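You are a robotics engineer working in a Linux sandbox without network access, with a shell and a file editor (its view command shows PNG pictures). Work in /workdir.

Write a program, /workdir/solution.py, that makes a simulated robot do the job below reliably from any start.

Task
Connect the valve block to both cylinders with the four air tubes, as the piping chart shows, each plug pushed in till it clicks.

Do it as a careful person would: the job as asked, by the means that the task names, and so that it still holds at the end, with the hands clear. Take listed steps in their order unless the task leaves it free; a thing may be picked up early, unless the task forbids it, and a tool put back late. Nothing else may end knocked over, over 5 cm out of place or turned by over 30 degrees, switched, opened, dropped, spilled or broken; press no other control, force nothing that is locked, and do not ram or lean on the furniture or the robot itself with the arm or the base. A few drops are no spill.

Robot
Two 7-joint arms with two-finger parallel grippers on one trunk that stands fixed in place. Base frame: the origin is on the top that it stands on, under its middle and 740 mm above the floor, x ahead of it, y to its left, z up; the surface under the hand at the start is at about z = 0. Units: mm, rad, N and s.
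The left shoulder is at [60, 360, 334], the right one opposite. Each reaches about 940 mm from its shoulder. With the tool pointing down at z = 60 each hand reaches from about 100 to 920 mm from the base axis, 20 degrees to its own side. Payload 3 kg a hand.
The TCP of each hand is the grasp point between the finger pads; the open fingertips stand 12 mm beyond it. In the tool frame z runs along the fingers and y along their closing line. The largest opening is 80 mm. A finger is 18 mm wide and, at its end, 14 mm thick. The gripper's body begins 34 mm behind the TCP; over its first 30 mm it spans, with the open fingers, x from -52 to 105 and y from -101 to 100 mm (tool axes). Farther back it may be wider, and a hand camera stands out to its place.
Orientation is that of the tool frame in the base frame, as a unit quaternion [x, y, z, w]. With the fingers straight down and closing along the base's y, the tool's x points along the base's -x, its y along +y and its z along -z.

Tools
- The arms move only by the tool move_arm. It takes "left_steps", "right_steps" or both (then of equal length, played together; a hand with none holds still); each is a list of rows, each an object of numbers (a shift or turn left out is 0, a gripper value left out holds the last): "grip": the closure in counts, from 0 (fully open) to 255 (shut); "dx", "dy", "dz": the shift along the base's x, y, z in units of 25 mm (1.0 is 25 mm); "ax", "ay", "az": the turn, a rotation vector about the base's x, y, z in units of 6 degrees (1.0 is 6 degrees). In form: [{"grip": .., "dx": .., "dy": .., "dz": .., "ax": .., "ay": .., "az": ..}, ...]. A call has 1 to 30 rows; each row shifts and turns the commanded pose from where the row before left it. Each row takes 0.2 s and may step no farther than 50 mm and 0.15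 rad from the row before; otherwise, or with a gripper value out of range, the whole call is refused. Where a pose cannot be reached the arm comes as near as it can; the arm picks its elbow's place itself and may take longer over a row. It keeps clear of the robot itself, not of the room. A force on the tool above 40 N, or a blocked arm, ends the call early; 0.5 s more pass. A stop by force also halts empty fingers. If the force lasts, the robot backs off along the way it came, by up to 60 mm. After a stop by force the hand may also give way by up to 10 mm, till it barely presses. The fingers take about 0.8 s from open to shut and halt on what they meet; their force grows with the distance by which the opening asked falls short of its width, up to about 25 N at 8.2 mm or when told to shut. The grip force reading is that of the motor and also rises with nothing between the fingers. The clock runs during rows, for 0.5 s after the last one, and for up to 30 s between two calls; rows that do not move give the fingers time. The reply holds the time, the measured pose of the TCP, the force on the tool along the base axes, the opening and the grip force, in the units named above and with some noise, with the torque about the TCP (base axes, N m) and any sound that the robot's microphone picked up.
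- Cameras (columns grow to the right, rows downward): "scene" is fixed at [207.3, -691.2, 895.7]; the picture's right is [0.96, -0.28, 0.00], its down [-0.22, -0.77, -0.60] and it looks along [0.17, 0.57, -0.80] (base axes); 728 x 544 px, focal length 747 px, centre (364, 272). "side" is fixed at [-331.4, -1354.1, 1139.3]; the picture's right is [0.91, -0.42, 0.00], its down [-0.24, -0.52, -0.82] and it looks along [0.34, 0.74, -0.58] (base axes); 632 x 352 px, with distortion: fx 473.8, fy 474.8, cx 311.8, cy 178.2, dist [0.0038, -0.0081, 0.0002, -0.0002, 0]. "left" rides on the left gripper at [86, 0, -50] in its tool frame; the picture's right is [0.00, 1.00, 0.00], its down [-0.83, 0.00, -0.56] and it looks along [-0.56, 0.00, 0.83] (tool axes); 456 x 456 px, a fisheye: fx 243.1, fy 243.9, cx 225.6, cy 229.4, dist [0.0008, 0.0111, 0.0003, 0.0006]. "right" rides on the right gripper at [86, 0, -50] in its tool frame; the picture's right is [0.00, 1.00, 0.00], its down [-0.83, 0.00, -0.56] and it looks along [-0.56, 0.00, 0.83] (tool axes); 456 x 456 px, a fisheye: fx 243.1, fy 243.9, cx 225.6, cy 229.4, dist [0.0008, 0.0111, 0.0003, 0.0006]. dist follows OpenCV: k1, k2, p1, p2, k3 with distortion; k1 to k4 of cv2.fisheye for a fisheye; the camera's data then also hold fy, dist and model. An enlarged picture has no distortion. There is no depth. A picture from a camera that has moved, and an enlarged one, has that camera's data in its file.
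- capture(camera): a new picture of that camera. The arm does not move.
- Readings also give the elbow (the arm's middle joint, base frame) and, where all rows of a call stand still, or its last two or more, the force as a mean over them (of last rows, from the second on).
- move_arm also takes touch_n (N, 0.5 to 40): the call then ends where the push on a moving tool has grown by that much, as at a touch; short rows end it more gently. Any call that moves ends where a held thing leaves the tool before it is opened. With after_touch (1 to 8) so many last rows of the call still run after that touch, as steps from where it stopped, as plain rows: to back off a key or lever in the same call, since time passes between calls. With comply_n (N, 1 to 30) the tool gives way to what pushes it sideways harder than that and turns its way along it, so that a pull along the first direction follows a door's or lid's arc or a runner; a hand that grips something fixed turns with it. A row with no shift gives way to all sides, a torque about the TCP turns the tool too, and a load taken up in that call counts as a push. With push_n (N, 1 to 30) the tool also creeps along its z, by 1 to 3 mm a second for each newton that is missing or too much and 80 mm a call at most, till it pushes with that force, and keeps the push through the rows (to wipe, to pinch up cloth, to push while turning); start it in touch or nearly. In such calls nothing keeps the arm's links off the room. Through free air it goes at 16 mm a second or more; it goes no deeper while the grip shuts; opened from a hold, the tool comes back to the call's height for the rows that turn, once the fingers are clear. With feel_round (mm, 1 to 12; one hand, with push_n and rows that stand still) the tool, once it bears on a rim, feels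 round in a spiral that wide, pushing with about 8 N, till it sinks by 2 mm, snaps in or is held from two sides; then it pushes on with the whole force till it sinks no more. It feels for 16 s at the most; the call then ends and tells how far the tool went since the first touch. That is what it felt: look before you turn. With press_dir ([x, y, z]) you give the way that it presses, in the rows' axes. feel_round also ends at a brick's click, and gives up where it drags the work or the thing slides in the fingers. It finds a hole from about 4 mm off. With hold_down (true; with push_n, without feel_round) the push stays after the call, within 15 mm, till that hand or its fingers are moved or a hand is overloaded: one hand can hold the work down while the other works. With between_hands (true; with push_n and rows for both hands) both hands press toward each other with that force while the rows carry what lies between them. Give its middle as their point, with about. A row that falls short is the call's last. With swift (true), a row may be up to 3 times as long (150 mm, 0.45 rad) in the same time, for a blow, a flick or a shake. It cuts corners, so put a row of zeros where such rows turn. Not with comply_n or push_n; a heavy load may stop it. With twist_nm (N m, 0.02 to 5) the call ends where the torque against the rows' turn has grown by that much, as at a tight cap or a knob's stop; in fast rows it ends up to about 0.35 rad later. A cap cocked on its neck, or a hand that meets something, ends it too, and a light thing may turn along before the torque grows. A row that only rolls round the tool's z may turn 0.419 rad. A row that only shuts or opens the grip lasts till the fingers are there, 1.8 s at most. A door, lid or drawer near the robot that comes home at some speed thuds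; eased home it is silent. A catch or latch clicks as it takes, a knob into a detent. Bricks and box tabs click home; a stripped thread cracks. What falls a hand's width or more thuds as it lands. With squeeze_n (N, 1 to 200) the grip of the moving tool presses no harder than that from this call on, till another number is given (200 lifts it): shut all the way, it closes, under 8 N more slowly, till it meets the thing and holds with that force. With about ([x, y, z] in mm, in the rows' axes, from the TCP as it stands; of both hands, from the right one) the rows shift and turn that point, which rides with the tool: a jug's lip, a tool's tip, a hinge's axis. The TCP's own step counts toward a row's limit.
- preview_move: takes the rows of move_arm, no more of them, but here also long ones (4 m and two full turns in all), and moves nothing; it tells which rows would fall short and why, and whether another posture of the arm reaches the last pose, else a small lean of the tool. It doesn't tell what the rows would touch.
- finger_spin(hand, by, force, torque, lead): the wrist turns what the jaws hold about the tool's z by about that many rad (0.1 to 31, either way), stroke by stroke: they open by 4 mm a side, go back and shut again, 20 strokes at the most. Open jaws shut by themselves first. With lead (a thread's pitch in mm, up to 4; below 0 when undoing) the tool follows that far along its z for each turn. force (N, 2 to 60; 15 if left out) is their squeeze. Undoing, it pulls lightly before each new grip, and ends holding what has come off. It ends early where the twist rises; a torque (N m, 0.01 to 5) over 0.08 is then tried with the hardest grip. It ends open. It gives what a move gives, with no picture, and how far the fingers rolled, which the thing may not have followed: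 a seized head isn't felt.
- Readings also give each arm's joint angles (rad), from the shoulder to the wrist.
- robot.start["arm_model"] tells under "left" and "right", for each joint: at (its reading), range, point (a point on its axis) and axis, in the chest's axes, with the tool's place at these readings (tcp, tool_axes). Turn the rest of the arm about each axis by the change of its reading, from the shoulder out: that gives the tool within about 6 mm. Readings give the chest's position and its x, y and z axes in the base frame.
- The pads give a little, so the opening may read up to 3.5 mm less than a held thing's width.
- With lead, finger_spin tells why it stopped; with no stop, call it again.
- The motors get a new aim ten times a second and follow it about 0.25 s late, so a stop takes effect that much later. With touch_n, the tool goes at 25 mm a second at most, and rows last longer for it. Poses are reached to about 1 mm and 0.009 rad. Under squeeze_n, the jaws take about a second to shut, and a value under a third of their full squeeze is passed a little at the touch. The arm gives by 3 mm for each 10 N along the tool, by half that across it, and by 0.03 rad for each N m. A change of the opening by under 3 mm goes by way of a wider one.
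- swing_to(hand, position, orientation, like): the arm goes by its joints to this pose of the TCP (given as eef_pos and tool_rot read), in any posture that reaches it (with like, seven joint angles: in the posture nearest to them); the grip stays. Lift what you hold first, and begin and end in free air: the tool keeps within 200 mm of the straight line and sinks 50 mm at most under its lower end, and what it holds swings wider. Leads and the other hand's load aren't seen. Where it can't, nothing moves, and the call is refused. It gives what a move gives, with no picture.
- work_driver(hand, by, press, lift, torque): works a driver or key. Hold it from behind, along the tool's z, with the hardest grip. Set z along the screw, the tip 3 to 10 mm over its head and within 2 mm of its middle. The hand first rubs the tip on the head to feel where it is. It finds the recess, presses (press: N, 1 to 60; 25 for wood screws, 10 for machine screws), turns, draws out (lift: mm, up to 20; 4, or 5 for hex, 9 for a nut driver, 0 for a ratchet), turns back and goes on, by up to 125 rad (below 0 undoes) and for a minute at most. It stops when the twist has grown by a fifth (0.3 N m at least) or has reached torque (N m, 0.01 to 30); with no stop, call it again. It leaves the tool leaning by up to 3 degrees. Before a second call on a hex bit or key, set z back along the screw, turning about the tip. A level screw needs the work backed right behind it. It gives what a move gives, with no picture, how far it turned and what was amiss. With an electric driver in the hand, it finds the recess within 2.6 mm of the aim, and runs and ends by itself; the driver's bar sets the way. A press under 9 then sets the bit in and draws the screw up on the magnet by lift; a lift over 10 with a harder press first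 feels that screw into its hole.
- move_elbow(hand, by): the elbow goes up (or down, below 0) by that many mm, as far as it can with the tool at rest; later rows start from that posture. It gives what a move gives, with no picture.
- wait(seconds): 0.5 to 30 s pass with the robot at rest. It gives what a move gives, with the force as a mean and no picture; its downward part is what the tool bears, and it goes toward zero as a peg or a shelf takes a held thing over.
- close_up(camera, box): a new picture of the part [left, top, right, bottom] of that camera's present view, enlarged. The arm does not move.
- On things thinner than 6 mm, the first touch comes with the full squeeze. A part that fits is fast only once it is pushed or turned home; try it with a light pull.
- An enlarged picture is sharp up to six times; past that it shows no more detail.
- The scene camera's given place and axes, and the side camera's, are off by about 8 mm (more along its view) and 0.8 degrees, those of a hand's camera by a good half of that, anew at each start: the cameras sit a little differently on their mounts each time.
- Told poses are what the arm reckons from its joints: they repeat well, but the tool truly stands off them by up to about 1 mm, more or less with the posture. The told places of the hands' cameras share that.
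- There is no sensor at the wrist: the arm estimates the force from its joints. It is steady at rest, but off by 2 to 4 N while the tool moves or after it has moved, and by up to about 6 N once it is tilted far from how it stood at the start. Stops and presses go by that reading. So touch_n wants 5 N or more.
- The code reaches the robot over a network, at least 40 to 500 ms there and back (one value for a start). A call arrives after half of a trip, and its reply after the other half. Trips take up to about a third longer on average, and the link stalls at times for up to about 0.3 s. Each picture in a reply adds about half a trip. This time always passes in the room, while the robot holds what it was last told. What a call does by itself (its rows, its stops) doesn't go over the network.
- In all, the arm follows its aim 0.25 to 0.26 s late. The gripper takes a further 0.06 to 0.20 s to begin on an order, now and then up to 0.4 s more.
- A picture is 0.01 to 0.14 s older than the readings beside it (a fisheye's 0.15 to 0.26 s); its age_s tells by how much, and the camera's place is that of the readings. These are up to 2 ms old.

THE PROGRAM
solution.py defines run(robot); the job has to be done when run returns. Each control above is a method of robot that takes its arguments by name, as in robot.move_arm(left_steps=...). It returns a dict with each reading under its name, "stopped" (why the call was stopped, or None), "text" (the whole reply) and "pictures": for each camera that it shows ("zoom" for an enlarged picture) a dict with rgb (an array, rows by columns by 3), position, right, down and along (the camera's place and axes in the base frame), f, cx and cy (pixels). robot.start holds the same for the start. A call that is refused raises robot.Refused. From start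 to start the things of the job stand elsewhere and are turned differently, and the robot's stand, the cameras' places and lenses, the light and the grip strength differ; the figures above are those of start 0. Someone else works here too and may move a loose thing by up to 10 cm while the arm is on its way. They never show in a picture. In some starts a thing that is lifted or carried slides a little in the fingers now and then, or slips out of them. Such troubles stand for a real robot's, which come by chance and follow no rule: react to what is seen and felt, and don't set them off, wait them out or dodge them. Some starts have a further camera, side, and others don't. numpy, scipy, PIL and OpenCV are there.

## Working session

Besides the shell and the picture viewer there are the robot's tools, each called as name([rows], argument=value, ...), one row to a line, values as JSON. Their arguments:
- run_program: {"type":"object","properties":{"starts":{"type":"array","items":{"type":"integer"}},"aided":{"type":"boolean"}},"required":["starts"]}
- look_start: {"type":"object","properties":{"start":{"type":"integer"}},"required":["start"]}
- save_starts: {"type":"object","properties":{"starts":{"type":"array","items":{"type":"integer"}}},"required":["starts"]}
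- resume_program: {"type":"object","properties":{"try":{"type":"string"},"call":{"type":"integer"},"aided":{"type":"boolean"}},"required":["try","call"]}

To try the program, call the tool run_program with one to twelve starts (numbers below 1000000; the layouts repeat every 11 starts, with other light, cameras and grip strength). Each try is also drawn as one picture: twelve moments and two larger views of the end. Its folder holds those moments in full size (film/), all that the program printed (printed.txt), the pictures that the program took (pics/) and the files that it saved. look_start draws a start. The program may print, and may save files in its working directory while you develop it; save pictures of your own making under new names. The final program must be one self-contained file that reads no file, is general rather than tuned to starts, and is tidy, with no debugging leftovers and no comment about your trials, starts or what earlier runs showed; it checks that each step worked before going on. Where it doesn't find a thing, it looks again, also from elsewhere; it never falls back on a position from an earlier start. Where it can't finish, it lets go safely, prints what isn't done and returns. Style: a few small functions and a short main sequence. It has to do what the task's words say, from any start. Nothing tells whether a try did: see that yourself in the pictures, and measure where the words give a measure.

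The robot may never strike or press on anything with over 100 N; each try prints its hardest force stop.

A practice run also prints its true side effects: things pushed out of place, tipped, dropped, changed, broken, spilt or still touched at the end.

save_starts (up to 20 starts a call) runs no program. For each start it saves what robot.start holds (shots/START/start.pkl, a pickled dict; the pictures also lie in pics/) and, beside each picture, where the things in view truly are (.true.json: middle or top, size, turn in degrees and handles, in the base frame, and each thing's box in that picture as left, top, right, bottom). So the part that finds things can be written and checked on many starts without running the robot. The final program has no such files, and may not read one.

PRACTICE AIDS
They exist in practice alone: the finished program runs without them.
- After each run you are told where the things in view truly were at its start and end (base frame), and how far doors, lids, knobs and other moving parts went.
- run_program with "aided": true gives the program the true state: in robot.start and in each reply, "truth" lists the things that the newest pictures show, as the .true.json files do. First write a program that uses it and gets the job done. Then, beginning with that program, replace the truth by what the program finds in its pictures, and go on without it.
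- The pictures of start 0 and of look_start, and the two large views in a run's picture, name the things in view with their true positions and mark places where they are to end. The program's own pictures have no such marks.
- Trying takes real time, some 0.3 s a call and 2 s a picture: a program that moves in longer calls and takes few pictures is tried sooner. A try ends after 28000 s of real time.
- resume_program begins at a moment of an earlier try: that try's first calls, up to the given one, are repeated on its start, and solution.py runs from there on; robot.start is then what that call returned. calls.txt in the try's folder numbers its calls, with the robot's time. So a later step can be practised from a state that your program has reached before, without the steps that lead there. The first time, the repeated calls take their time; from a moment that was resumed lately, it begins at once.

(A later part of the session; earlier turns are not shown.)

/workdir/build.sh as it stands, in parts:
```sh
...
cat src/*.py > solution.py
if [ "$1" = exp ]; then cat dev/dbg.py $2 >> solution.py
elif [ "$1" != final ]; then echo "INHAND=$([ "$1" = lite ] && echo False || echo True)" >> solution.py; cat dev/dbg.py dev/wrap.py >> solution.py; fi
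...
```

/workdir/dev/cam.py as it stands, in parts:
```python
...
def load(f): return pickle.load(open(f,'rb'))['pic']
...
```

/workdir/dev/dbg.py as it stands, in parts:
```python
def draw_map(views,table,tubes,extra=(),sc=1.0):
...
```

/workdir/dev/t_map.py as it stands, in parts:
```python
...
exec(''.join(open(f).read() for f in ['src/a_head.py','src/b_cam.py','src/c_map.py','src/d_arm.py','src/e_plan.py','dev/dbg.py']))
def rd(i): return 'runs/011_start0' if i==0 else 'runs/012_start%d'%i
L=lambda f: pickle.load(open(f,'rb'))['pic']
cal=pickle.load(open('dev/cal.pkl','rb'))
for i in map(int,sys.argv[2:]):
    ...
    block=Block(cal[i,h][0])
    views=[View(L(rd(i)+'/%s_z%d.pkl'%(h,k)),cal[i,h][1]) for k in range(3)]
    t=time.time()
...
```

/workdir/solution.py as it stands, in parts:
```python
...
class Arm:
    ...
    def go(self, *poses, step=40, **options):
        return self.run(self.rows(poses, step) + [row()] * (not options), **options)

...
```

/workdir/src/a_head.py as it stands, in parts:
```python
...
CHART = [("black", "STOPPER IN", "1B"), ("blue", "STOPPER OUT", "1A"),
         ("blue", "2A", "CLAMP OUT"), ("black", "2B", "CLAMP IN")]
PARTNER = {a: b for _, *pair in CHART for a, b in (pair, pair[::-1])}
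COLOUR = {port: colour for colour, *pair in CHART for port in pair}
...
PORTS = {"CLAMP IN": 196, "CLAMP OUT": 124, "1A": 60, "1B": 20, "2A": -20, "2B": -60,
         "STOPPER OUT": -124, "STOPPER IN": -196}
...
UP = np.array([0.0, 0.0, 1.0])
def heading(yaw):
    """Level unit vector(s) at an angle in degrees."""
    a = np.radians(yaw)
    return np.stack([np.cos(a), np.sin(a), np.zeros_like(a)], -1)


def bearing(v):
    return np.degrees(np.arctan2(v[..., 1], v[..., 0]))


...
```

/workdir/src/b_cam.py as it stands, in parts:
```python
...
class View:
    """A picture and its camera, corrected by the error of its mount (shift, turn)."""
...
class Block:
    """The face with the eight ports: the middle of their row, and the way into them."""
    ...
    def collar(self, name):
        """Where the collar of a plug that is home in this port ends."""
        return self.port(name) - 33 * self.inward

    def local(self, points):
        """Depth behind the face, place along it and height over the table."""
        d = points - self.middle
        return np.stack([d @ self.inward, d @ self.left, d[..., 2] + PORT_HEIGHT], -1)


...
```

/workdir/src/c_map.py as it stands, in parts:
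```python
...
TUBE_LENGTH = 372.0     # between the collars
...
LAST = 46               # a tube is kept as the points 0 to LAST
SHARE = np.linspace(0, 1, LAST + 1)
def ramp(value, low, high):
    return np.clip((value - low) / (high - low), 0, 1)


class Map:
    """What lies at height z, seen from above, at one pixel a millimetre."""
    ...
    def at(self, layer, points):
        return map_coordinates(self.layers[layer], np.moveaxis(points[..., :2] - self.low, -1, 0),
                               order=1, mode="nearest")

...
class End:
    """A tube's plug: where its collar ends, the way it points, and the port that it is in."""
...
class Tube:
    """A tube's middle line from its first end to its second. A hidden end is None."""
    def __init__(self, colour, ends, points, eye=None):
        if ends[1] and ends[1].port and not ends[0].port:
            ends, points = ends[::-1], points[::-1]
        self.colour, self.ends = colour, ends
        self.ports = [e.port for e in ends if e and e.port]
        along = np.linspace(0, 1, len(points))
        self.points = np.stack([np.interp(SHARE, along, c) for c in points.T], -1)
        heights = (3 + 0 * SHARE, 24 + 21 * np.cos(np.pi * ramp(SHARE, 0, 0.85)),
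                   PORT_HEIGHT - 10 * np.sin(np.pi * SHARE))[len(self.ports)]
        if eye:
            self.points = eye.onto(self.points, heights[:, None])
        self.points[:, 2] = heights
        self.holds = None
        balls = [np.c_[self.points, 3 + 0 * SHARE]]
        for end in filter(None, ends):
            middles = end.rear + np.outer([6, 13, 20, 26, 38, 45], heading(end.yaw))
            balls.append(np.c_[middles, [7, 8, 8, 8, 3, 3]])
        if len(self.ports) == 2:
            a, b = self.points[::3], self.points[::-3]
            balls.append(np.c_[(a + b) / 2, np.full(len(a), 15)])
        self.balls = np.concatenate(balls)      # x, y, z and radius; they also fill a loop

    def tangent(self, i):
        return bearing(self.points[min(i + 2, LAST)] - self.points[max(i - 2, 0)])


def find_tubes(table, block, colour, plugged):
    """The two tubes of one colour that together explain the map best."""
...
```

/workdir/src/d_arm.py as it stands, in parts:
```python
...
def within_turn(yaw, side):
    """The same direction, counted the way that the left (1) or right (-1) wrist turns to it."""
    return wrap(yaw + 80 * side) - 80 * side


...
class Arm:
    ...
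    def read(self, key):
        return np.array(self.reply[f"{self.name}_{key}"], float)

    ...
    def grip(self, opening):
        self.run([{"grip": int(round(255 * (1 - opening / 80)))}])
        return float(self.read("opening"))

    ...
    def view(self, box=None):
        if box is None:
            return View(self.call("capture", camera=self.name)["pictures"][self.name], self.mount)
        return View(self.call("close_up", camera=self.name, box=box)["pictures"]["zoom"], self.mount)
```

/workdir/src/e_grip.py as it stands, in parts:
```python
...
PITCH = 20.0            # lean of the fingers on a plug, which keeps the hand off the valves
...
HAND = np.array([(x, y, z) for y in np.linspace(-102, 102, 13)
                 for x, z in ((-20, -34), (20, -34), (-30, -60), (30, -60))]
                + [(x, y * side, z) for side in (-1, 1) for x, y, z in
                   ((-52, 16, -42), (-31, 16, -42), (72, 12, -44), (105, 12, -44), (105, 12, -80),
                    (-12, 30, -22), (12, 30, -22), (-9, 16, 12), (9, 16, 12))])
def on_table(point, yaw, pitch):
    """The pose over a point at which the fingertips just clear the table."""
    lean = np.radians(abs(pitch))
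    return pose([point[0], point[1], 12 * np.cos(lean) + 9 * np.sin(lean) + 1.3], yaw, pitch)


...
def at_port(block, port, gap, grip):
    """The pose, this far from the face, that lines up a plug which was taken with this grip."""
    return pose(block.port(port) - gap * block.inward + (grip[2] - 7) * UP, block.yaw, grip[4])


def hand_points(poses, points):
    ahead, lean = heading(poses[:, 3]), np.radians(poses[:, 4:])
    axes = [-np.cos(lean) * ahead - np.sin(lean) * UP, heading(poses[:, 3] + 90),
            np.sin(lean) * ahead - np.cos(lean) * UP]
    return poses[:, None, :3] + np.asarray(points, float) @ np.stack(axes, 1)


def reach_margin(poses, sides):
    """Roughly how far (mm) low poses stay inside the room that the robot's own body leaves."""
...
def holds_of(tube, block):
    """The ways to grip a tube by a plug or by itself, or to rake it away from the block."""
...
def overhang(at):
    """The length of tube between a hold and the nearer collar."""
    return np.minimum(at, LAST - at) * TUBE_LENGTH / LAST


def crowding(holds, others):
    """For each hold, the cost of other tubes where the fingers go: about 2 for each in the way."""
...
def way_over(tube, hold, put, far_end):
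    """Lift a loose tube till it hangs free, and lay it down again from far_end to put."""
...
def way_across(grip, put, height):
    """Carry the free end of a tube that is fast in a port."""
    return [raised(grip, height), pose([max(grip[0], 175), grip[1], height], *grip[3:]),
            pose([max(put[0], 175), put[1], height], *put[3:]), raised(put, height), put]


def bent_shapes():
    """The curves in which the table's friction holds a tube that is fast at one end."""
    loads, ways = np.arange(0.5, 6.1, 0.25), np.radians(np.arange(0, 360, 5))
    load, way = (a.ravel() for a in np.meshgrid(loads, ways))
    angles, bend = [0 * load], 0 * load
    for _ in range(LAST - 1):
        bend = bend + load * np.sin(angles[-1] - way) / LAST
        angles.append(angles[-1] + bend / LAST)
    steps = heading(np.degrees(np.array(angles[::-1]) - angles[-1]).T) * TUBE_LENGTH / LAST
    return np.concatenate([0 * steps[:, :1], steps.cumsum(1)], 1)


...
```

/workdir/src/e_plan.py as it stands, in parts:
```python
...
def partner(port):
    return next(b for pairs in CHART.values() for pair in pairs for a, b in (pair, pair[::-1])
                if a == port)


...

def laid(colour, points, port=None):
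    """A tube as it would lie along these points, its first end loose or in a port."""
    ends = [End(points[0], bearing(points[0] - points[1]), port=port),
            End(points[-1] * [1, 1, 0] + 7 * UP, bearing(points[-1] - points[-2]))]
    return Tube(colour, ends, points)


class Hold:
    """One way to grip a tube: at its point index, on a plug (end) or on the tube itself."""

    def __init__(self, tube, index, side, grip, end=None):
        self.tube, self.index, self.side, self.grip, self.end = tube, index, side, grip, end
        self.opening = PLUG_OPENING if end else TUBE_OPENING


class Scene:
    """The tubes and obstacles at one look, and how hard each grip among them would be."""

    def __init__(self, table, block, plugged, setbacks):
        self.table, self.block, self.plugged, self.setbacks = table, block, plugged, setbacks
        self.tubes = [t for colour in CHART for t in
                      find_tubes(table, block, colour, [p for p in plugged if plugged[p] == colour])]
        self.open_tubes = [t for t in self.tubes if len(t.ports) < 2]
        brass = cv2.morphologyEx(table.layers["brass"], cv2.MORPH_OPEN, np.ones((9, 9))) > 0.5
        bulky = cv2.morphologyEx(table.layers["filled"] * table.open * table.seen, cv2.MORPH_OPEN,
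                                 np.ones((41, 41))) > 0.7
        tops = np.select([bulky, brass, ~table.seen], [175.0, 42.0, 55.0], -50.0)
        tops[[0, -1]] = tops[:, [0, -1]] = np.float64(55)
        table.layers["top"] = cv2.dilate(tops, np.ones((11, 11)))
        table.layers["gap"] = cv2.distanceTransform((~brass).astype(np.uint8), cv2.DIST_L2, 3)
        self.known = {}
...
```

View /workdir/v/o.png

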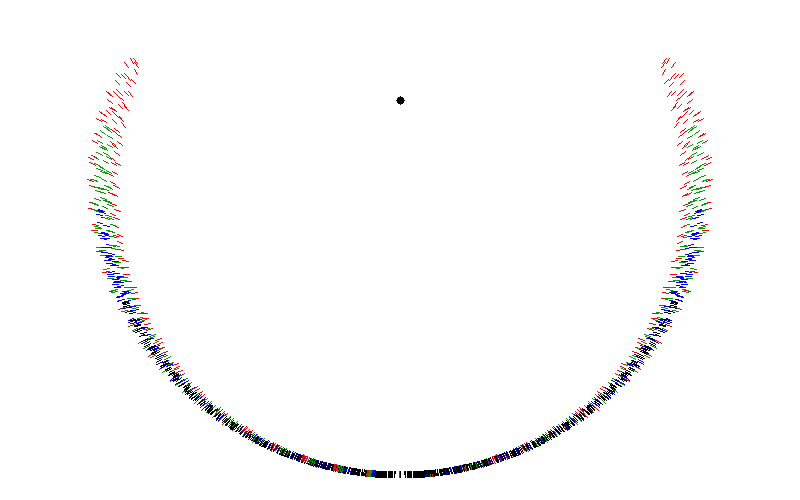

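```bash
cd /workdir && rm src/e_plan.py src/f_act.py && python - <<'EOF'
s=open('src/e_grip.py').read()
a=s.index('def bent_shapes')
s=s[:a]+'''def laid(colour, points, port=None):
    """A tube as it would lie along these points, its first end loose or in a port."""
    ends = [End(points[i] * [1, 1, 0] + 7 * UP, bearing(points[i] - points[j]))
            for i, j in ((0, 1), (LAST, LAST - 1))]
    if port:
        ends[0] = End(points[0], ends[0].yaw, port=port)
    return Tube(colour, ends, points)


def bent_from(block, port, load):
    """The curve of a tube that is fast in a port, with its free plug pulled toward the partner."""
    angles, bend = [0.0], 0.0
    for _ in range(LAST - 1):
        bend += load * np.sin(angles[-1] - np.radians(97)) / LAST
        angles.append(angles[-1] + bend / LAST)
    turns = np.degrees(np.array(angles[::-1]) - angles[-1]) * np.sign(PORTS[port] - PORTS[PARTNER[port]])
    steps = heading(block.yaw + 180 + turns) * TUBE_LENGTH / LAST
    return laid(COLOUR[port], block.collar(port) + np.r_[[[0, 0, 0]], steps.cumsum(0)], port)


def loop_from(block, port):
    """Roughly the loop that a tube makes from a port to its partner."""
    a, b = block.collar(port), block.collar(PARTNER[port])
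    angle = np.pi * SHARE[:, None]
    depth = (186 - 0.29 * np.linalg.norm(b - a)) * np.abs(np.sin(angle)) ** 0.7
    points = (a + b) / 2 + (a - b) / 2 * np.cos(angle) * (1 + 0.4 * np.sin(angle)) - depth * block.inward
    return Tube(COLOUR[port], [End(a, block.yaw, port=port), End(b, block.yaw, port=PARTNER[port])], points)


'''
open('src/e_grip.py','w').write(s)
EOF
cat > src/f_plan.py <<'EOF'
# ---------------------------------------------------------------- choosing the next move

# Take a tube by a hold and go along way. Then push its plug into port, or let go.
Move = namedtuple("Move", "cost tube hold way port after")
LOADS = np.arange(2.25, 5.6, 0.125)
OUT_OF_THE_QUESTION = 9.0


class Scene:
    """The tubes and obstacles at one look, and the moves that they allow. Costs count in moves."""

    def __init__(self, table, block, tubes, plugged, setbacks):
        self.table, self.block, self.tubes = table, block, tubes
        self.plugged, self.setbacks = plugged, setbacks
        brass = cv2.morphologyEx(table.layers["brass"], cv2.MORPH_OPEN, np.ones((9, 9))) > 0.5
        bulky = cv2.morphologyEx(table.layers["filled"] * table.open * table.seen, cv2.MORPH_OPEN,
                                 np.ones((41, 41))) > 0.7
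        tops = np.select([bulky, brass, ~table.seen], [175.0, 42.0, 55.0], -50.0)
        tops[[0, -1]] = tops[:, [0, -1]] = 55.0
        table.layers["top"] = cv2.dilate(tops, np.ones((11, 11)))
        table.layers["gap"] = cv2.distanceTransform((~brass).astype(np.uint8), cv2.DIST_L2, 3)
        open_pairs = [pair for _, *pair in CHART if not set(pair) <= plugged]
        self.pair = max(open_pairs, key=lambda pair: len(set(pair) & plugged))
        self.loop = loop_from(block, self.pair[0])
        self.landings = [self.assess(bent_from(block, port, load)) for port in self.pair for load in LOADS]
        self.far_plugs = np.concatenate([t.holds[t.holds.later == 0] for t in self.landings]).view(np.recarray)
        self.open_tubes = [self.assess(t) for t in tubes if len(t.ports) < 2]

    def collides(self, poses, ports):
        """For each pose, whether the hand would meet the block, these ports' plugs or something else."""
        points = hand_points(poses, HAND)
        depth, along, z = np.moveaxis(self.block.local(points), -1, 0)
        top = self.table.at("top", points)
        for front, width, height in ((-9, 255, 7), (-2, 262, 83), (1, 62, 109), (22, 62, 132)):
            top = np.maximum(top, np.where((depth > front) & (abs(along) < width), height, -50))
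        for port in ports:
            top = np.maximum(top, np.where((depth > -46) & (abs(along - PORTS[port]) < 14), 57, -50))
        return (z < top).any(1)

    def awkwardness(self, poses, sides):
        """The cost of low poses, whatever the loose tubes do."""
        margin = reach_margin(poses, sides)
        cost = 0.5 * ramp(-margin, -25, 0) + 6 * ramp(-margin, 0, 30) + 9 * self.collides(poses, self.plugged)
        for side, place, weight in self.setbacks:
            near = np.linalg.norm(poses[:, :2] - place[:2], axis=1) < 12
            cost += weight * (near & (sides == side) & (abs(poses[:, 3:] - place[3:]).max(1) < 15))
        return cost

    def port_for(self, tube, hold):
        """The port that a hold's plug could go into so that the tube ends as a plain loop, or None."""
        side, yaw, pitch = hold.side, *hold.grip[3:]
        if tube.ports:
            port = PARTNER[tube.ports[0]]
            fits = -30 < yaw * np.sign(PORTS[port] - PORTS[tube.ports[0]]) < 170
        else:
            port = self.pair[0 if side > 0 else 1]
            fits = tube.colour == COLOUR[port] and not set(self.pair) & self.plugged
        clear_of_valves = pitch == PITCH or abs(PORTS[port]) > 170
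        in_reach = pitch == 0 or side * self.block.port(port)[1] > -315
        if hold.kind == "plug" and fits and clear_of_valves and in_reach and port not in self.plugged:
            return port
        return None

    def assess(self, tube):
        """Give a tube its holds, with their cost, and with the moves that would still follow."""
        holds = holds_of(tube, self.block)
        holds.cost = self.awkwardness(holds.grip, holds.side)
        holds = holds[holds.cost < 5]
        holds.later = np.where(holds.kind == "rake", 3, 1 + overhang(holds.at) / 200)
        holds.later += (holds.kind == "rake") * (abs(overhang(holds.at) - 90) / 200)
        for k in np.flatnonzero(holds.kind == "plug"):
            holds.later[k] = self.port_for(tube, holds[k]) is None
        tube.holds = holds
        ready = (holds.kind == "plug") & (holds.grip[:, 4] == PITCH) & (holds.side > 0)
        tube.waiting = np.where(holds.kind == "rake", holds.later, np.maximum(holds.later, 1) - ready
                                + crowding(holds, [self.loop]) + 9 * self.collides(holds.grip, PORTS))
        return tube

    def effort(self, tubes):
        """About how many moves these tubes call for, besides plugging in."""
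        started = any(t.ports for t in tubes)
        now, waiting = {}, {}
        for tube in (t for t in tubes if len(t.ports) < 2):
            others = [t for t in tubes if t is not tube]
            costs = tube.holds.cost + crowding(tube.holds, others) + 4 * started * (tube.holds.kind == "rake")
            waiting[tube] = np.min(costs + tube.waiting, initial=OUT_OF_THE_QUESTION)
            if set(tube.ports) & set(self.pair):
                now[tube] = np.min(costs + tube.holds.later, initial=OUT_OF_THE_QUESTION)
            elif tube.colour == COLOUR[self.pair[0]] and not tube.ports:
                landing = self.far_plugs.cost + crowding(self.far_plugs, others)
                now[tube] = (np.min(costs + tube.holds.later, initial=OUT_OF_THE_QUESTION)
                             + np.min(landing, initial=OUT_OF_THE_QUESTION))
        begun = [t for t in now if t.ports]
        return sum(waiting.values()) + min((1.3 * now[t] - waiting[t] for t in begun or now), default=0)

    def hazard(self, *stages):
        """The cost of a tube's passing through these places, near things that it could upset."""
        gaps = [self.table.at("gap", a + (b - a) * share).min()
                for a, b in zip(stages, stages[1:]) for share in np.linspace(0, 1, 7)]
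        return max(0, min(gaps[0], 45) - min(gaps)) / 12

    def move(self, tube, hold, way, after, cost, port=None):
        tubes = [after if t is tube else t for t in self.tubes]
        stages = [tube.points] + [p[:3] for p in way if p[2] > 300][:1] + [after.points]
        return Move(cost + self.hazard(*stages) + self.effort(tubes), tube, hold, way, port, after)

    def best_put(self, tube, holds, after):
        """Of these holds the easiest for laying the tube like after: (cost, hold, pose)."""
        puts = holds.grip.copy()
        for put, hold in zip(puts, holds):
            yaw = after.tangent(hold.at) + 180 * (hold.at < LAST / 2)
            put[:2] = (after.points[hold.at] + 11.5 * (hold.kind == "plug") * heading(yaw))[:2]
            put[2:4] = put[2] + 4, within_turn(yaw, hold.side)
        costs = holds.cost + self.awkwardness(puts, holds.side) + overhang(holds.at) / 400
        costs += 9 * (abs(puts[:, 3] - holds.grip[:, 3]) > (120 if tube.ports else 360))
        k = costs.argmin()
        return costs[k], holds[k], puts[k]

    def insertions(self, tube, holds):
        for hold in holds[holds.later == 0]:
            port = self.port_for(tube, hold)
            ready = at_port(self.block, port, 48, hold.grip)
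            if tube.ports:
                yield Move(hold.cost - 100, tube, hold, way_across(hold.grip, ready, 115), port, None)
                continue
            for after in (t for t in self.landings if t.ports == [port]):
                way = way_over(tube, hold, ready, after.ends[1])
                yield self.move(tube, hold, way, after, hold.cost, port)

    def bends(self, tube, holds, price):
        for after in (t for t in self.landings if t.ports == tube.ports and len(holds)):
            cost, hold, put = self.best_put(tube, holds, after)
            way = way_across(hold.grip, put, 100 + 0.4 * overhang(hold.at))
            yield self.move(tube, hold, way, after, price + cost)

    def relays(self, tube, holds, price, chance):
        for first, side in itertools.product((True, False), (1, -1)):
            group = holds[((holds.at < LAST / 2) == first) & (holds.side == side)]
            for _ in range(90 * (len(group) > 0)):
                near = np.array([chance.uniform(55, 215), -side * chance.uniform(140, 235), 3])
                along = heading(side * np.degrees(np.arccos((chance.uniform(115, 260) - near[0]) / TUBE_LENGTH)))
                after = laid(tube.colour, near + np.outer(SHARE if first else 1 - SHARE, along) * TUBE_LENGTH)
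                cost, hold, put = self.best_put(tube, group, after)
                if cost < hold.cost + 1.2:
                    way = way_over(tube, hold, put, after.ends[first])
                    yield self.move(tube, hold, way, self.assess(after), price + 0.7 * cost)

    def rakes(self, tube, holds, price):
        for hold in holds:
            point = tube.points[hold.at]
            stroke = -(self.block.local(hold.grip[:3])[0] + 135) * self.block.inward
            stop = on_table(hold.grip[:3] + stroke, hold.grip[3], -25)
            reach = np.linalg.norm(tube.points - tube.points[0 if hold.at > LAST / 2 else LAST], axis=1)
            after = laid(tube.colour, tube.points + np.outer(np.minimum(reach / reach[hold.at], 1.15), stroke))
            cost = hold.cost + hold.later - 3 + self.awkwardness(stop[None], np.array([hold.side]))[0]
            yield self.move(tube, hold, [stop], self.assess(after), price + 0.7 * cost)

    def moves(self, tries, chance):
        """The possible moves, best first. The more tries have gone by, the bolder they get."""
        limit, price = 1.2 + 0.15 * max(tries - 5, 0), 0.4 + 0.05 * tries
        moves = []
        for tube in self.open_tubes:
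            holds = tube.holds.copy()
            holds.cost += crowding(holds, [t for t in self.tubes if t is not tube])
            holds = holds[holds.cost < limit]
            grips = holds[holds.kind != "rake"]
            moves += self.insertions(tube, grips)
            moves += self.bends(tube, grips, price) if tube.ports else self.relays(tube, grips, price, chance)
            moves += self.rakes(tube, holds[holds.kind == "rake"], price)
        return sorted(moves, key=lambda move: move.cost)


EOF
sed -i 's/        self.holds = None$/        self.holds = self.waiting = None/' src/c_map.py
cat > dev/t_plan.py <<'EOF'
import pickle,sys,time,glob
exec(''.join(open(f).read() for f in sorted(glob.glob('src/[a-f]*.py'))+['dev/dbg.py']))
np.set_printoptions(precision=0,suppress=True,linewidth=160)
def rd(i): return 'runs/011_start0' if i==0 else 'runs/012_start%d'%i
L=lambda f: pickle.load(open(f,'rb'))['pic']
cal=pickle.load(open('dev/cal.pkl','rb'))
for i in map(int,sys.argv[2:]):
    h=sys.argv[1]; t0=time.time()
    block=Block(cal[i,h][0])
    views=[View(L(rd(i)+'/%s_z%d.pkl'%(h,k)),cal[i,h][1]) for k in range(3)]
    table=Map(views,block,6,(-60,-500),(350,380))
    tubes=[t for c in ('blue','black') for t in find_tubes(table,block,c,[])]
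    plugged=set(); tries=0; chance=np.random.default_rng(0); ims=[]
    print('layout',i)
    for n in range(30):
        if len(plugged)==8: break
        sc=Scene(table,block,tubes,plugged,[])
        ms=sc.moves(tries,chance)
        if not ms: print('   none',tries); tries+=3; continue
        m=ms[0]; k=tubes.index(m.tube)
        kind='FINISH' if m.after is None else 'START' if m.port else 'rake' if m.hold.kind=='rake' else 'bend' if m.tube.ports else 'relay'
        if kind!='FINISH':
            print('  %-6s %s%d V %.1f->%.1f'%(kind,m.tube.colour[:3],k,sc.effort(tubes),m.cost),m.hold.kind,m.hold.at,m.hold.side,m.hold.grip,'c%.1f'%m.hold.cost,m.port or m.way[-1],'ends',*[e.rear[:2] for e in m.after.ends])
            im=draw_map(views,table,tubes+[m.after],[[p[:3] for p in m.way]],0.45); ims.append(im)
        if m.port: plugged.add(m.port); tries=0
        else: tries+=1
        tubes=list(tubes); tubes[k]=m.after or loop_from(block,m.port)
    print('   %d cycles %.0fs'%(n,time.time()-t0))
    while len(ims)%4: ims.append(0*ims[0])
    cv2.imwrite('v/P%d.png'%i,np.vstack([np.hstack(ims[j:j+4]) for j in range(0,len(ims),4)]))
EOF
(python dev/t_plan.py l 0 1 2 > v/p0.txt 2>&1 &  python dev/t_plan.py l 3 4 5 > v/p1.txt 2>&1; wait; cat v/p0.txt v/p1.txt)
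```

```text
layout 0
  rake   blu1 V 10.3->8.6 rake 24 1 [ 257. -125.   16. -180.  -38.] c0.3 [ 189. -125.   16. -180.  -25.] ends [296.  61.] [ 125. -297.]
  relay  blu1 V 7.7->6.9 tube 28 1 [ 161. -157.   13. -109.    0.] c0.0 [137. -84.  17. -86.   0.] ends [122. 142.] [ 147. -229.]
  relay  bla3 V 6.2->5.7 tube 44 -1 [168. 236.  16. 108.  20.] c0.0 [181. 154.  20.  86.  20.] ends [ 155. -201.] [182. 170.]
  relay  bla3 V 5.2->5.7 plug 46 -1 [183. 182.  13.  86.   0.] c0.0 [195. 156.  17.  81.   0.] ends [ 138. -223.] [194. 145.]
  relay  bla3 V 5.2->5.8 plug 46 -1 [195. 156.  16.  81.  20.] c0.0 [198. 156.  20.  81.  20.] ends [ 139. -223.] [197. 145.]
  relay  bla3 V 5.2->5.9 plug 46 -1 [198. 156.  16.  81.  20.] c0.0 [212. 204.  20.  80.  20.] ends [ 147. -174.] [210. 193.]
  relay  bla3 V 5.2->5.9 plug 46 -1 [212. 204.  16.  80.  20.] c0.0 [214. 159.  20.  78.  20.] ends [ 135. -216.] [211. 148.]
  relay  bla3 V 5.2->6.0 plug 46 -1 [214. 159.  16.  78.  20.] c0.0 [197. 156.  20.  81.  20.] ends [ 135. -222.] [195. 145.]
  relay  bla3 V 5.2->6.0 plug 46 -1 [197. 156.  16.  81.  20.] c0.0 [ 52. 204.  20. 112.  20.] ends [ 194. -152.] [ 56. 193.]
  relay  blu0 V 5.2->5.9 tube 38 1 [  97. -117.   13.  -92.    0.] c0.1 [  80. -135.   17. -107.    0.] ends [171. 158.] [  61. -197.]
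  rake   bla2 V 4.9->4.7 rake 40 1 [ 306.   50.   16. -180.  -38.] c0.1 [ 188.   50.   16. -180.  -25.] ends [ 225. -268.] [175.  98.]
  relay  blu1 V 3.4->3.5 tube 38 1 [ 143. -164.   13.  -86.    0.] c0.1 [ 132. -144.   17.  -89.    0.] ends [124. 163.] [ 133. -209.]
  relay  bla2 V 2.4->3.0 tube 6 1 [ 219. -220.   16.  -86.   20.] c0.2 [ 197. -172.   20.  -97.   20.] ends [ 191. -221.] [236. 149.]
  START  bla2 V 1.8->1.9 plug 0 1 [ 190. -232.   16.  -97.   20.] c0.1 STOPPER IN ends [ 291. -235.] [217.  49.]
  START  blu0 V 1.7->1.6 plug 46 1 [  57. -208.   16. -107.   20.] c0.1 STOPPER OUT ends [ 291. -163.] [188. 124.]
  relay  blu1 V 1.8->1.7 tube 2 -1 [125. 147.  13.  91.   0.] c0.1 [213. 129.  17.  94.   0.] ends [212. 145.] [ 241. -226.]
  relay  bla3 V 1.2->0.8 tube 40 -1 [ 74. 148.  13. 112.   0.] c0.1 [141. 132.  17.  85.   0.] ends [ 116. -191.] [145. 180.]
  relay  bla3 V 0.3->0.7 plug 0 1 [ 115. -202.   16.  -95.   20.] c0.2 [  84. -213.   20.  -98.   20.] ends [  85. -202.] [135. 167.]
  relay  blu1 V 0.0->0.6 plug 0 -1 [211. 157.  16.  94.  20.] c0.0 [213. 182.  20.  88.  20.] ends [212. 171.] [ 196. -201.]
  relay  blu1 V 0.0->0.6 plug 0 -1 [213. 182.  16.  88.  20.] c0.0 [215. 187.  20.  84.  20.] ends [214. 176.] [ 175. -194.]
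  relay  blu1 V 0.0->0.7 plug 0 -1 [215. 187.  16.  84.  20.] c0.0 [214. 194.  20.  80.  20.] ends [212. 183.] [ 148. -184.]
  relay  blu1 V 0.0->0.7 plug 0 -1 [214. 194.  16.  80.  20.] c0.0 [198. 207.  20.  87.  20.] ends [198. 195.] [ 179. -176.]
  START  blu1 V 0.0->0.8 plug 0 -1 [198. 207.  16.  87.  20.] c0.0 CLAMP OUT ends [290.  85.] [ 129. -198.]
  START  bla3 V 0.1->0.1 plug 0 1 [  84. -213.   16.  -98.   20.] c0.0 2B ends [291. -99.] [217. 185.]
   28 cycles 93s
layout 1
  rake   bla2 V 9.8->8.2 rake 10 1 [ 240. -111.   16. -180.  -38.] c0.2 [ 191. -111.   16. -180.  -25.] ends [ 164. -192.] [267. 178.]
  rake   blu0 V 7.6->7.2 rake 34 -1 [246. 146.  16. 180. -38.] c0.4 [191. 146.  16. 180. -25.] ends [ 273. -127.] [157. 242.]
  relay  blu0 V 6.3->5.9 tube 36 -1 [173. 162.  13. 110.   0.] c0.0 [141.  95.  17.  86.   0.] ends [ 121. -195.] [147. 176.]
  START  bla2 V 5.3->5.1 plug 0 1 [ 163. -203.   16.  -94.   20.] c0.3 STOPPER IN ends [ 294. -235.] [215.  50.]
  relay  blu1 V 4.7->3.7 tube 32 -1 [ 97. 125.  13.  79.   0.] c0.1 [220.  57.  17.  92.   0.] ends [ 231. -202.] [215. 170.]
  relay  blu0 V 3.1->3.5 plug 0 1 [ 120. -207.   16.  -94.   20.] c0.1 [  74. -213.   20. -100.   20.] ends [  76. -202.] [141. 164.]
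  relay  blu1 V 3.0->3.5 plug 46 -1 [215. 181.  16.  92.  20.] c0.0 [207. 203.  20.  98.  20.] ends [ 257. -177.] [209. 192.]
  relay  blu1 V 3.0->3.5 plug 46 -1 [207. 203.  16.  98.  20.] c0.0 [209. 169.  20.  84.  20.] ends [ 167. -212.] [208. 157.]
  relay  blu1 V 3.0->3.6 plug 46 -1 [209. 169.  16.  84.  20.] c0.0 [213. 193.  20.  84.  20.] ends [ 171. -188.] [212. 181.]
  relay  blu0 V 3.0->3.6 plug 0 1 [  74. -213.   16. -100.   20.] c0.0 [  96. -213.   20.  -97.   20.] ends [  98. -202.] [144. 167.]
  relay  blu1 V 2.9->3.6 plug 46 -1 [213. 193.  16.  84.  20.] c0.0 [211. 191.  20.  90.  20.] ends [ 210. -193.] [211. 179.]
  relay  blu0 V 2.9->3.7 plug 0 1 [  96. -213.   16.  -97.   20.] c0.0 [  96. -215.   20.  -98.   20.] ends [  97. -204.] [149. 165.]
  relay  blu1 V 2.9->3.7 plug 46 -1 [211. 191.  16.  90.  20.] c0.0 [213. 180.  20.  94.  20.] ends [ 240. -203.] [214. 169.]
  relay  bla3 V 2.9->3.6 tube 42 1 [ 211. -283.   16. -103.   20.] c1.8 [ 177. -115.   20.  -81.   20.] ends [123. 220.] [ 183. -147.]
  relay  bla3 V 1.4->2.2 plug 0 -1 [121. 232.  16.  99.  20.] c0.4 [ 98. 215.  20. 104.  20.] ends [101. 204.] [ 194. -156.]
  relay  blu1 V 1.1->2.0 plug 46 -1 [213. 180.  16.  94.  20.] c0.0 [208. 227.  20.  95.  20.] ends [ 242. -155.] [209. 215.]
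  relay  blu1 V 1.1->2.1 plug 46 -1 [208. 227.  16.  95.  20.] c0.0 [209. 185.  20.  96.  20.] ends [ 246. -197.] [210. 173.]
  relay  blu1 V 1.1->2.2 plug 46 -1 [209. 185.  16.  96.  20.] c0.0 [212. 212.  20.  89.  20.] ends [ 206. -172.] [212. 200.]
  relay  bla3 V 1.1->2.0 plug 0 -1 [ 98. 215.  16. 104.  20.] c0.1 [ 68. 153.  20. 120.  20.] ends [ 74. 143.] [ 257. -180.]
  relay  blu1 V 0.6->1.8 plug 46 -1 [212. 212.  16.  89.  20.] c0.0 [209. 188.  20.  85.  20.] ends [ 175. -194.] [208. 177.]
  relay  blu1 V 0.7->1.8 plug 46 -1 [209. 188.  16.  85.  20.] c0.0 [212. 213.  20.  89.  20.] ends [ 205. -171.] [212. 201.]
  relay  blu1 V 0.6->1.9 plug 46 -1 [212. 213.  16.  89.  20.] c0.0 [214. 198.  20.  84.  20.] ends [ 173. -184.] [213. 186.]
  relay  blu0 V 0.6->1.9 plug 0 1 [  96. -215.   16.  -98.   20.] c0.0 [  71. -208.   20. -102.   20.] ends [  73. -197.] [148. 168.]
  relay  blu1 V 0.6->2.0 plug 46 -1 [214. 198.  16.  84.  20.] c0.0 [215. 173.  20.  83.  20.] ends [ 166. -208.] [213. 161.]
  relay  blu1 V 0.6->2.0 plug 46 -1 [215. 173.  16.  83.  20.] c0.0 [215. 158.  20.  83.  20.] ends [ 168. -223.] [213. 146.]
  relay  blu1 V 0.6->2.1 plug 46 -1 [215. 158.  16.  83.  20.] c0.0 [214. 194.  20.  80.  20.] ends [ 148. -184.] [212. 183.]
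  relay  blu1 V 0.6->2.1 plug 46 -1 [214. 194.  16.  80.  20.] c0.0 [212. 186.  20.  81.  20.] ends [ 154. -193.] [210. 174.]
  relay  bla3 V 0.6->2.2 plug 0 -1 [ 68. 153.  13. 120.   0.] c0.2 [ 81. 151.  17. 117.   0.] ends [ 86. 141.] [ 257. -189.]
  relay  blu1 V 0.4->2.0 plug 46 -1 [212. 186.  16.  81.  20.] c0.0 [213. 217.  20.  96.  20.] ends [ 254. -164.] [214. 206.]
   29 cycles 102s
layout 2
  relay  bla2 V 8.0->4.7 tube 36 1 [ 214. -186.   13. -109.    0.] c0.0 [ 133. -143.   17.  -99.    0.] ends [179. 145.] [ 120. -223.]
  relay  bla3 V 4.2->4.6 plug 0 -1 [100. 211.  16.  98.  20.] c0.0 [ 77. 209.  20.  99.  20.] ends [ 79. 197.] [ 138. -170.]
  relay  bla3 V 4.2->4.7 plug 0 -1 [ 77. 209.  16.  99.  20.] c0.0 [107. 215.  20.  94.  20.] ends [107. 204.] [ 133. -167.]
  relay  bla3 V 4.2->4.9 plug 0 -1 [107. 215.  16.  94.  20.] c0.0 [ 82. 208.  20.  97.  20.] ends [ 83. 196.] [ 126. -173.]
  relay  blu0 V 4.3->4.8 plug 0 1 [  65. -201.   16. -119.   20.] c0.2 [  56. -203.   20. -111.   20.] ends [  60. -193.] [194. 155.]
  relay  bla3 V 4.0->4.7 plug 0 -1 [ 82. 208.  16.  97.  20.] c0.0 [ 67. 207.  20.  98.  20.] ends [ 68. 196.] [ 120. -173.]
  relay  bla3 V 4.0->4.6 plug 0 -1 [ 67. 207.  16.  98.  20.] c0.0 [ 70. 207.  20. 101.  20.] ends [ 72. 196.] [ 142. -170.]
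  relay  blu0 V 3.9->4.7 plug 0 1 [  56. -203.   16. -111.   20.] c0.1 [  57. -205.   20. -110.   20.] ends [  61. -194.] [189. 155.]
  rake   blu1 V 3.9->4.4 rake 26 1 [ 308.   34.   16. -180.  -38.] c1.6 [ 190.   34.   16. -180.  -25.] ends [ 295. -178.] [152. 196.]
  START  bla2 V 2.1->2.8 plug 46 1 [ 118. -234.   16.  -99.   20.] c0.5 STOPPER IN ends [ 292. -236.] [219.  48.]
  relay  bla3 V 1.5->1.8 plug 0 -1 [ 70. 207.  16. 101.  20.] c0.0 [184. 158.  20.  81.  20.] ends [183. 147.] [ 123. -220.]
  relay  blu1 V 1.4->1.6 plug 46 -1 [152. 207.  16.  90.  20.] c0.4 [110. 210.  20. 103.  20.] ends [ 198. -164.] [113. 199.]
  relay  bla3 V 0.9->1.4 plug 46 1 [ 121. -232.   16.  -99.   20.] c0.3 [ 127. -215.   20.  -96.   20.] ends [169. 167.] [ 128. -203.]
  relay  blu1 V 0.6->1.1 plug 46 -1 [110. 210.  16. 103.  20.] c0.1 [ 93. 212.  20. 115.  20.] ends [ 256. -136.] [ 98. 201.]
  relay  blu1 V 0.5->1.1 plug 46 -1 [ 93. 212.  16. 115.  20.] c0.0 [ 97. 210.  20. 105.  20.] ends [ 193. -161.] [100. 199.]
  relay  blu1 V 0.5->1.2 plug 46 -1 [ 97. 210.  16. 105.  20.] c0.0 [ 89. 207.  20. 113.  20.] ends [ 236. -147.] [ 93. 196.]
  START  blu0 V 0.6->1.3 plug 0 1 [  57. -205.   16. -110.   20.] c0.0 STOPPER OUT ends [ 292. -164.] [219. 120.]
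  relay  bla3 V 0.2->0.6 plug 46 1 [ 127. -215.   16.  -96.   20.] c0.2 [  88. -206.   20. -114.   20.] ends [243. 145.] [  93. -196.]
  relay  bla3 V 0.0->0.5 plug 46 1 [  88. -206.   16. -114.   20.] c0.0 [  91. -210.   20. -100.   20.] ends [159. 168.] [  93. -199.]
  relay  blu1 V 0.0->0.5 plug 46 -1 [ 89. 207.  16. 113.  20.] c0.0 [ 96. 217.  20. 102.  20.] ends [ 177. -158.] [ 98. 206.]
  relay  bla3 V 0.0->0.6 plug 46 1 [  91. -210.   16. -100.   20.] c0.0 [  81. -205.   20. -107.   20.] ends [194. 161.] [  84. -194.]
  relay  bla3 V 0.0->0.6 plug 46 1 [  81. -205.   16. -107.   20.] c0.0 [ 103. -218.   20. -104.   20.] ends [193. 155.] [ 106. -207.]
  relay  blu1 V 0.0->0.7 plug 46 -1 [ 96. 217.  16. 102.  20.] c0.0 [132. 218.  20. 109.  20.] ends [ 258. -144.] [136. 207.]
  relay  blu1 V 0.0->0.7 plug 46 -1 [132. 218.  16. 109.  20.] c0.0 [104. 214.  20. 108.  20.] ends [ 220. -152.] [107. 203.]
  relay  bla3 V 0.0->0.8 plug 46 1 [ 103. -218.   16. -104.   20.] c0.0 [  79. -214.   20. -106.   20.] ends [183. 155.] [  82. -203.]
  START  blu1 V 0.0->0.7 plug 46 -1 [104. 214.  16. 108.  20.] c0.0 CLAMP OUT ends [292.  84.] [ 131. -198.]
  START  bla3 V 0.1->0.1 plug 46 1 [  79. -214.   16. -106.   20.] c0.0 2B ends [ 292. -100.] [219. 184.]
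   29 cycles 83s
layout 3
  relay  bla2 V 7.2->6.3 plug 0 -1 [208. 154.  16.  91.  20.] c0.0 [184. 193.  20.  81.  20.] ends [182. 182.] [ 121. -185.]
  rake   bla3 V 5.8->5.0 rake 28 1 [ 300.  -63.   16. -180.  -38.] c0.1 [ 189.  -64.   16. -180.  -25.] ends [ 306. -291.] [136.  81.]
  relay  bla2 V 4.2->3.9 plug 0 -1 [184. 193.  16.  81.  20.] c0.0 [191. 169.  20.  98.  20.] ends [192. 157.] [ 241. -212.]
  relay  blu0 V 3.4->2.7 tube 34 1 [  53. -121.   13. -105.    0.] c0.5 [ 141. -116.   17. -113.    0.] ends [247. 138.] [ 104. -205.]
  relay  bla2 V 1.7->2.3 plug 0 -1 [191. 169.  16.  98.  20.] c0.0 [194. 204.  20.  94.  20.] ends [195. 193.] [ 220. -178.]
  relay  bla2 V 1.6->2.3 plug 0 -1 [194. 204.  16.  94.  20.] c0.0 [196. 221.  20.  91.  20.] ends [196. 209.] [ 202. -163.]
  relay  bla3 V 1.6->2.3 plug 46 -1 [135.  92.  13.  98.   0.] c0.1 [137. 154.  17.  98.   0.] ends [ 190. -226.] [139. 142.]
  relay  bla2 V 1.5->2.2 plug 0 -1 [196. 221.  16.  91.  20.] c0.0 [210. 212.  20.  87.  20.] ends [209. 201.] [ 192. -171.]
  relay  bla2 V 1.5->2.3 plug 0 -1 [210. 212.  16.  87.  20.] c0.0 [196. 220.  20.  89.  20.] ends [196. 208.] [ 189. -164.]
  relay  bla2 V 1.5->2.3 plug 0 -1 [196. 220.  16.  89.  20.] c0.0 [210. 217.  20.  84.  20.] ends [209. 206.] [ 168. -164.]
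  relay  blu0 V 1.5->2.3 plug 46 1 [ 100. -216.   16. -113.   20.] c0.0 [  97. -208.   20. -113.   20.] ends [246. 145.] [ 102. -198.]
  relay  bla2 V 1.4->2.4 plug 0 -1 [210. 217.  16.  84.  20.] c0.0 [194. 211.  20.  90.  20.] ends [194. 200.] [ 191. -172.]
  relay  bla2 V 1.4->2.4 plug 0 -1 [194. 211.  16.  90.  20.] c0.0 [192. 216.  20.  95.  20.] ends [193. 204.] [ 225. -167.]
  relay  bla2 V 1.4->2.5 plug 0 -1 [192. 216.  16.  95.  20.] c0.0 [192. 230.  20.  98.  20.] ends [193. 219.] [ 245. -150.]
  relay  bla2 V 1.4->2.5 plug 0 -1 [192. 230.  16.  98.  20.] c0.0 [201. 231.  20.  97.  20.] ends [202. 220.] [ 248. -149.]
  relay  bla2 V 1.4->2.6 plug 0 -1 [201. 231.  16.  97.  20.] c0.0 [196. 210.  20.  87.  20.] ends [195. 198.] [ 176. -173.]
  relay  bla2 V 1.5->2.6 plug 0 -1 [196. 210.  16.  87.  20.] c0.0 [196. 209.  20.  94.  20.] ends [197. 197.] [ 225. -174.]
  relay  bla2 V 1.4->2.7 plug 0 -1 [196. 209.  16.  94.  20.] c0.0 [189. 228.  20.  96.  20.] ends [190. 216.] [ 231. -154.]
  relay  bla2 V 1.4->2.7 plug 0 -1 [189. 228.  16.  96.  20.] c0.0 [194. 209.  20.  96.  20.] ends [195. 198.] [ 232. -172.]
  relay  bla2 V 1.4->2.8 plug 0 -1 [194. 209.  16.  96.  20.] c0.0 [187. 230.  20.  98.  20.] ends [188. 219.] [ 240. -150.]
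  relay  bla2 V 1.4->2.9 plug 0 -1 [187. 230.  16.  98.  20.] c0.0 [193. 209.  20.  87.  20.] ends [192. 198.] [ 171. -174.]
  relay  bla2 V 1.5->2.9 plug 0 -1 [193. 209.  16.  87.  20.] c0.0 [214. 233.  20.  95.  20.] ends [215. 222.] [ 248. -149.]
  relay  bla2 V 1.4->2.9 plug 0 -1 [214. 233.  16.  95.  20.] c0.0 [201. 214.  20.  98.  20.] ends [203. 203.] [ 257. -165.]
  relay  bla2 V 1.4->3.0 plug 0 -1 [201. 214.  16.  98.  20.] c0.0 [189. 207.  20.  99.  20.] ends [191. 195.] [ 251. -172.]
  relay  bla2 V 1.4->3.0 plug 0 -1 [189. 207.  16.  99.  20.] c0.0 [190. 195.  20. 100.  20.] ends [192. 184.] [ 259. -182.]
  relay  bla2 V 1.4->3.1 plug 0 -1 [190. 195.  16. 100.  20.] c0.0 [193. 220.  20.  98.  20.] ends [195. 209.] [ 245. -160.]
  relay  bla2 V 1.4->3.1 plug 0 -1 [193. 220.  16.  98.  20.] c0.0 [186. 217.  20.  96.  20.] ends [188. 205.] [ 223. -165.]
  relay  blu0 V 1.4->3.1 plug 46 1 [  97. -208.   16. -113.   20.] c0.0 [ 102. -208.   20. -110.   20.] ends [231. 153.] [ 106. -197.]
  relay  blu0 V 1.4->3.2 plug 46 1 [ 102. -208.   16. -110.   20.] c0.0 [ 100. -215.   20. -111.   20.] ends [240. 142.] [ 104. -204.]
  relay  bla2 V 1.4->3.3 plug 0 -1 [186. 217.  16.  96.  20.] c0.0 [195. 226.  20.  99.  20.] ends [196. 215.] [ 255. -152.]
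   29 cycles 151s
layout 4
  relay  bla3 V 7.4->6.2 tube 36 -1 [219.  31.  13.  86.   0.] c0.1 [108. 121.  17. 100.   0.] ends [ 158. -166.] [ 95. 201.]
  relay  blu1 V 5.5->4.9 tube 10 1 [ 184. -124.   13.  -93.    0.] c0.3 [  87. -126.   17. -104.    0.] ends [  68. -204.] [155. 157.]
  rake   blu0 V 4.1->3.7 rake 10 1 [ 275.  -38.   16. -180.  -38.] c0.1 [ 190.  -39.   16. -180.  -25.] ends [180.  41.] [ 180. -317.]
  relay  blu0 V 3.0->3.6 plug 0 -1 [182.  53.  13.  80.   0.] c0.1 [191. 167.  17.  80.   0.] ends [189. 155.] [ 124. -211.]
  relay  bla2 V 3.0->2.6 plug 46 -1 [ 57. 123.  13. 103.   0.] c0.4 [205. 200.  17.  92.   0.] ends [ 217. -183.] [206. 188.]
  START  bla2 V 1.7->1.8 plug 0 1 [ 217. -195.   16.  -88.   20.] c0.0 STOPPER IN ends [ 293. -235.] [219.  49.]
  START  blu0 V 1.6->1.5 plug 46 1 [ 122. -222.   16. -100.   20.] c0.4 STOPPER OUT ends [ 293. -163.] [213. 122.]
  relay  bla3 V 1.4->1.0 tube 40 -1 [103. 153.  13. 100.   0.] c0.2 [142. 115.  17.  87.   0.] ends [ 124. -207.] [145. 164.]
  START  blu1 V 0.4->0.4 plug 0 1 [  65. -216.   16. -104.   20.] c0.1 2A ends [292. -59.] [ 68. 199.]
  START  bla3 V 0.4->0.3 plug 0 1 [ 123. -219.   16.  -93.   20.] c0.2 2B ends [292. -99.] [218. 185.]
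   14 cycles 51s
layout 5
  rake   bla3 V 10.8->8.6 rake 44 -1 [254.  98.  16. 180. -38.] c0.1 [189.  97.  16. 180. -25.] ends [ 229. -258.] [177. 113.]
  relay  bla3 V 7.9->6.1 tube 10 1 [ 219. -177.   13.  -90.    0.] c0.0 [  96. -139.   17. -110.    0.] ends [  68. -214.] [198. 134.]
  relay  bla2 V 5.5->5.3 tube 44 -1 [131. 105.  13.  95.   0.] c0.1 [145. 152.  17.  88.   0.] ends [ 135. -203.] [145. 169.]
  relay  bla2 V 4.7->5.2 tube 44 -1 [145. 152.  13.  88.   0.] c0.0 [137. 156.  17.  87.   0.] ends [ 121. -200.] [138. 172.]
  relay  bla2 V 4.6->5.5 tube 42 -1 [136. 140.  13.  87.   0.] c0.0 [112. 139.  17.  91.   0.] ends [ 116. -200.] [111. 172.]
  relay  bla2 V 4.8->5.4 tube 38 -1 [112. 107.  13.  91.   0.] c0.0 [136. 108.  17.  88.   0.] ends [ 127. -199.] [137. 173.]
  relay  bla2 V 4.6->5.5 tube 42 -1 [136. 141.  13.  88.   0.] c0.0 [138. 146.  17.  88.   0.] ends [ 124. -193.] [139. 179.]
  relay  bla2 V 4.7->5.7 tube 42 -1 [138. 146.  13.  88.   0.] c0.0 [132. 152.  17.  90.   0.] ends [ 135. -188.] [132. 184.]
  relay  bla2 V 4.9->5.5 tube 42 -1 [132. 152.  13.  90.   0.] c0.0 [133. 142.  17.  89.   0.] ends [ 127. -198.] [134. 174.]
  relay  bla2 V 4.6->5.7 plug 0 1 [ 127. -209.   16.  -91.   20.] c0.1 [ 115. -216.   20.  -96.   20.] ends [ 116. -205.] [154. 165.]
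  relay  bla2 V 4.8->5.7 tube 44 -1 [153. 149.  13.  84.   0.] c0.1 [150. 151.  17.  86.   0.] ends [ 122. -204.] [151. 167.]
  relay  bla2 V 4.7->5.6 plug 0 1 [ 121. -215.   16.  -94.   20.] c0.1 [ 120. -213.   20.  -91.   20.] ends [ 120. -202.] [128. 170.]
  rake   blu1 V 4.6->5.8 rake 34 1 [ 291.  -51.   16. -180.  -38.] c0.1 [ 190.  -52.   16. -180.  -25.] ends [ 279. -328.] [168.  46.]
  relay  bla3 V 4.6->3.8 plug 46 -1 [202. 145.  16.  70.  20.] c0.0 [209. 217.  20.  95.  20.] ends [ 243. -165.] [210. 206.]
  relay  bla2 V 2.7->3.6 plug 0 1 [ 120. -213.   16.  -91.   20.] c0.0 [  89. -208.   20.  -96.   20.] ends [  90. -197.] [128. 173.]
  relay  blu1 V 2.5->3.3 plug 46 -1 [169.  57.  13.  86.   0.] c0.1 [148. 164.  17.  89.   0.] ends [ 138. -220.] [147. 152.]
  relay  bla3 V 2.1->3.3 plug 46 -1 [209. 217.  16.  95.  20.] c0.0 [148. 213.  20. 100.  20.] ends [ 216. -164.] [150. 202.]
  START  bla3 V 2.1->2.2 plug 0 1 [ 218. -175.   16.  -80.   20.] c0.0 STOPPER IN ends [ 294. -236.] [219.  47.]
  relay  blu0 V 2.3->1.4 plug 46 -1 [ 66. 159.  13.  83.   0.] c0.3 [207. 196.  17.  91.   0.] ends [ 212. -188.] [207. 184.]
  relay  blu0 V 0.8->1.2 plug 46 -1 [207. 196.  16.  91.  20.] c0.0 [210. 170.  20.  93.  20.] ends [ 231. -213.] [210. 159.]
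  relay  bla2 V 0.8->1.2 plug 0 1 [  89. -208.   16.  -96.   20.] c0.1 [  81. -211.   20.  -95.   20.] ends [  83. -200.] [116. 171.]
  relay  blu0 V 0.6->1.2 plug 46 -1 [210. 170.  16.  93.  20.] c0.0 [206. 196.  20.  94.  20.] ends [ 235. -186.] [207. 185.]
  relay  blu0 V 0.6->1.2 plug 46 -1 [206. 196.  16.  94.  20.] c0.0 [210. 184.  20.  88.  20.] ends [ 199. -199.] [210. 172.]
  relay  blu0 V 0.6->1.3 plug 46 -1 [210. 184.  16.  88.  20.] c0.0 [210. 223.  20.  88.  20.] ends [ 197. -161.] [209. 211.]
  relay  blu0 V 0.6->1.3 plug 46 -1 [210. 223.  16.  88.  20.] c0.0 [207. 218.  20.  96.  20.] ends [ 246. -163.] [208. 207.]
  relay  blu0 V 0.6->1.4 plug 46 -1 [207. 218.  16.  96.  20.] c0.0 [210. 189.  20.  93.  20.] ends [ 229. -194.] [210. 178.]
  relay  blu0 V 0.6->1.4 plug 46 -1 [210. 189.  16.  93.  20.] c0.0 [211. 154.  20.  92.  20.] ends [ 227. -229.] [212. 143.]
  relay  blu0 V 0.6->1.5 plug 46 -1 [211. 154.  16.  92.  20.] c0.0 [209. 167.  20.  93.  20.] ends [ 229. -216.] [209. 156.]
  relay  bla2 V 0.6->1.5 plug 0 1 [  81. -211.   16.  -95.   20.] c0.0 [  74. -213.   20. -100.   20.] ends [  76. -202.] [142. 164.]
   29 cycles 105s
```

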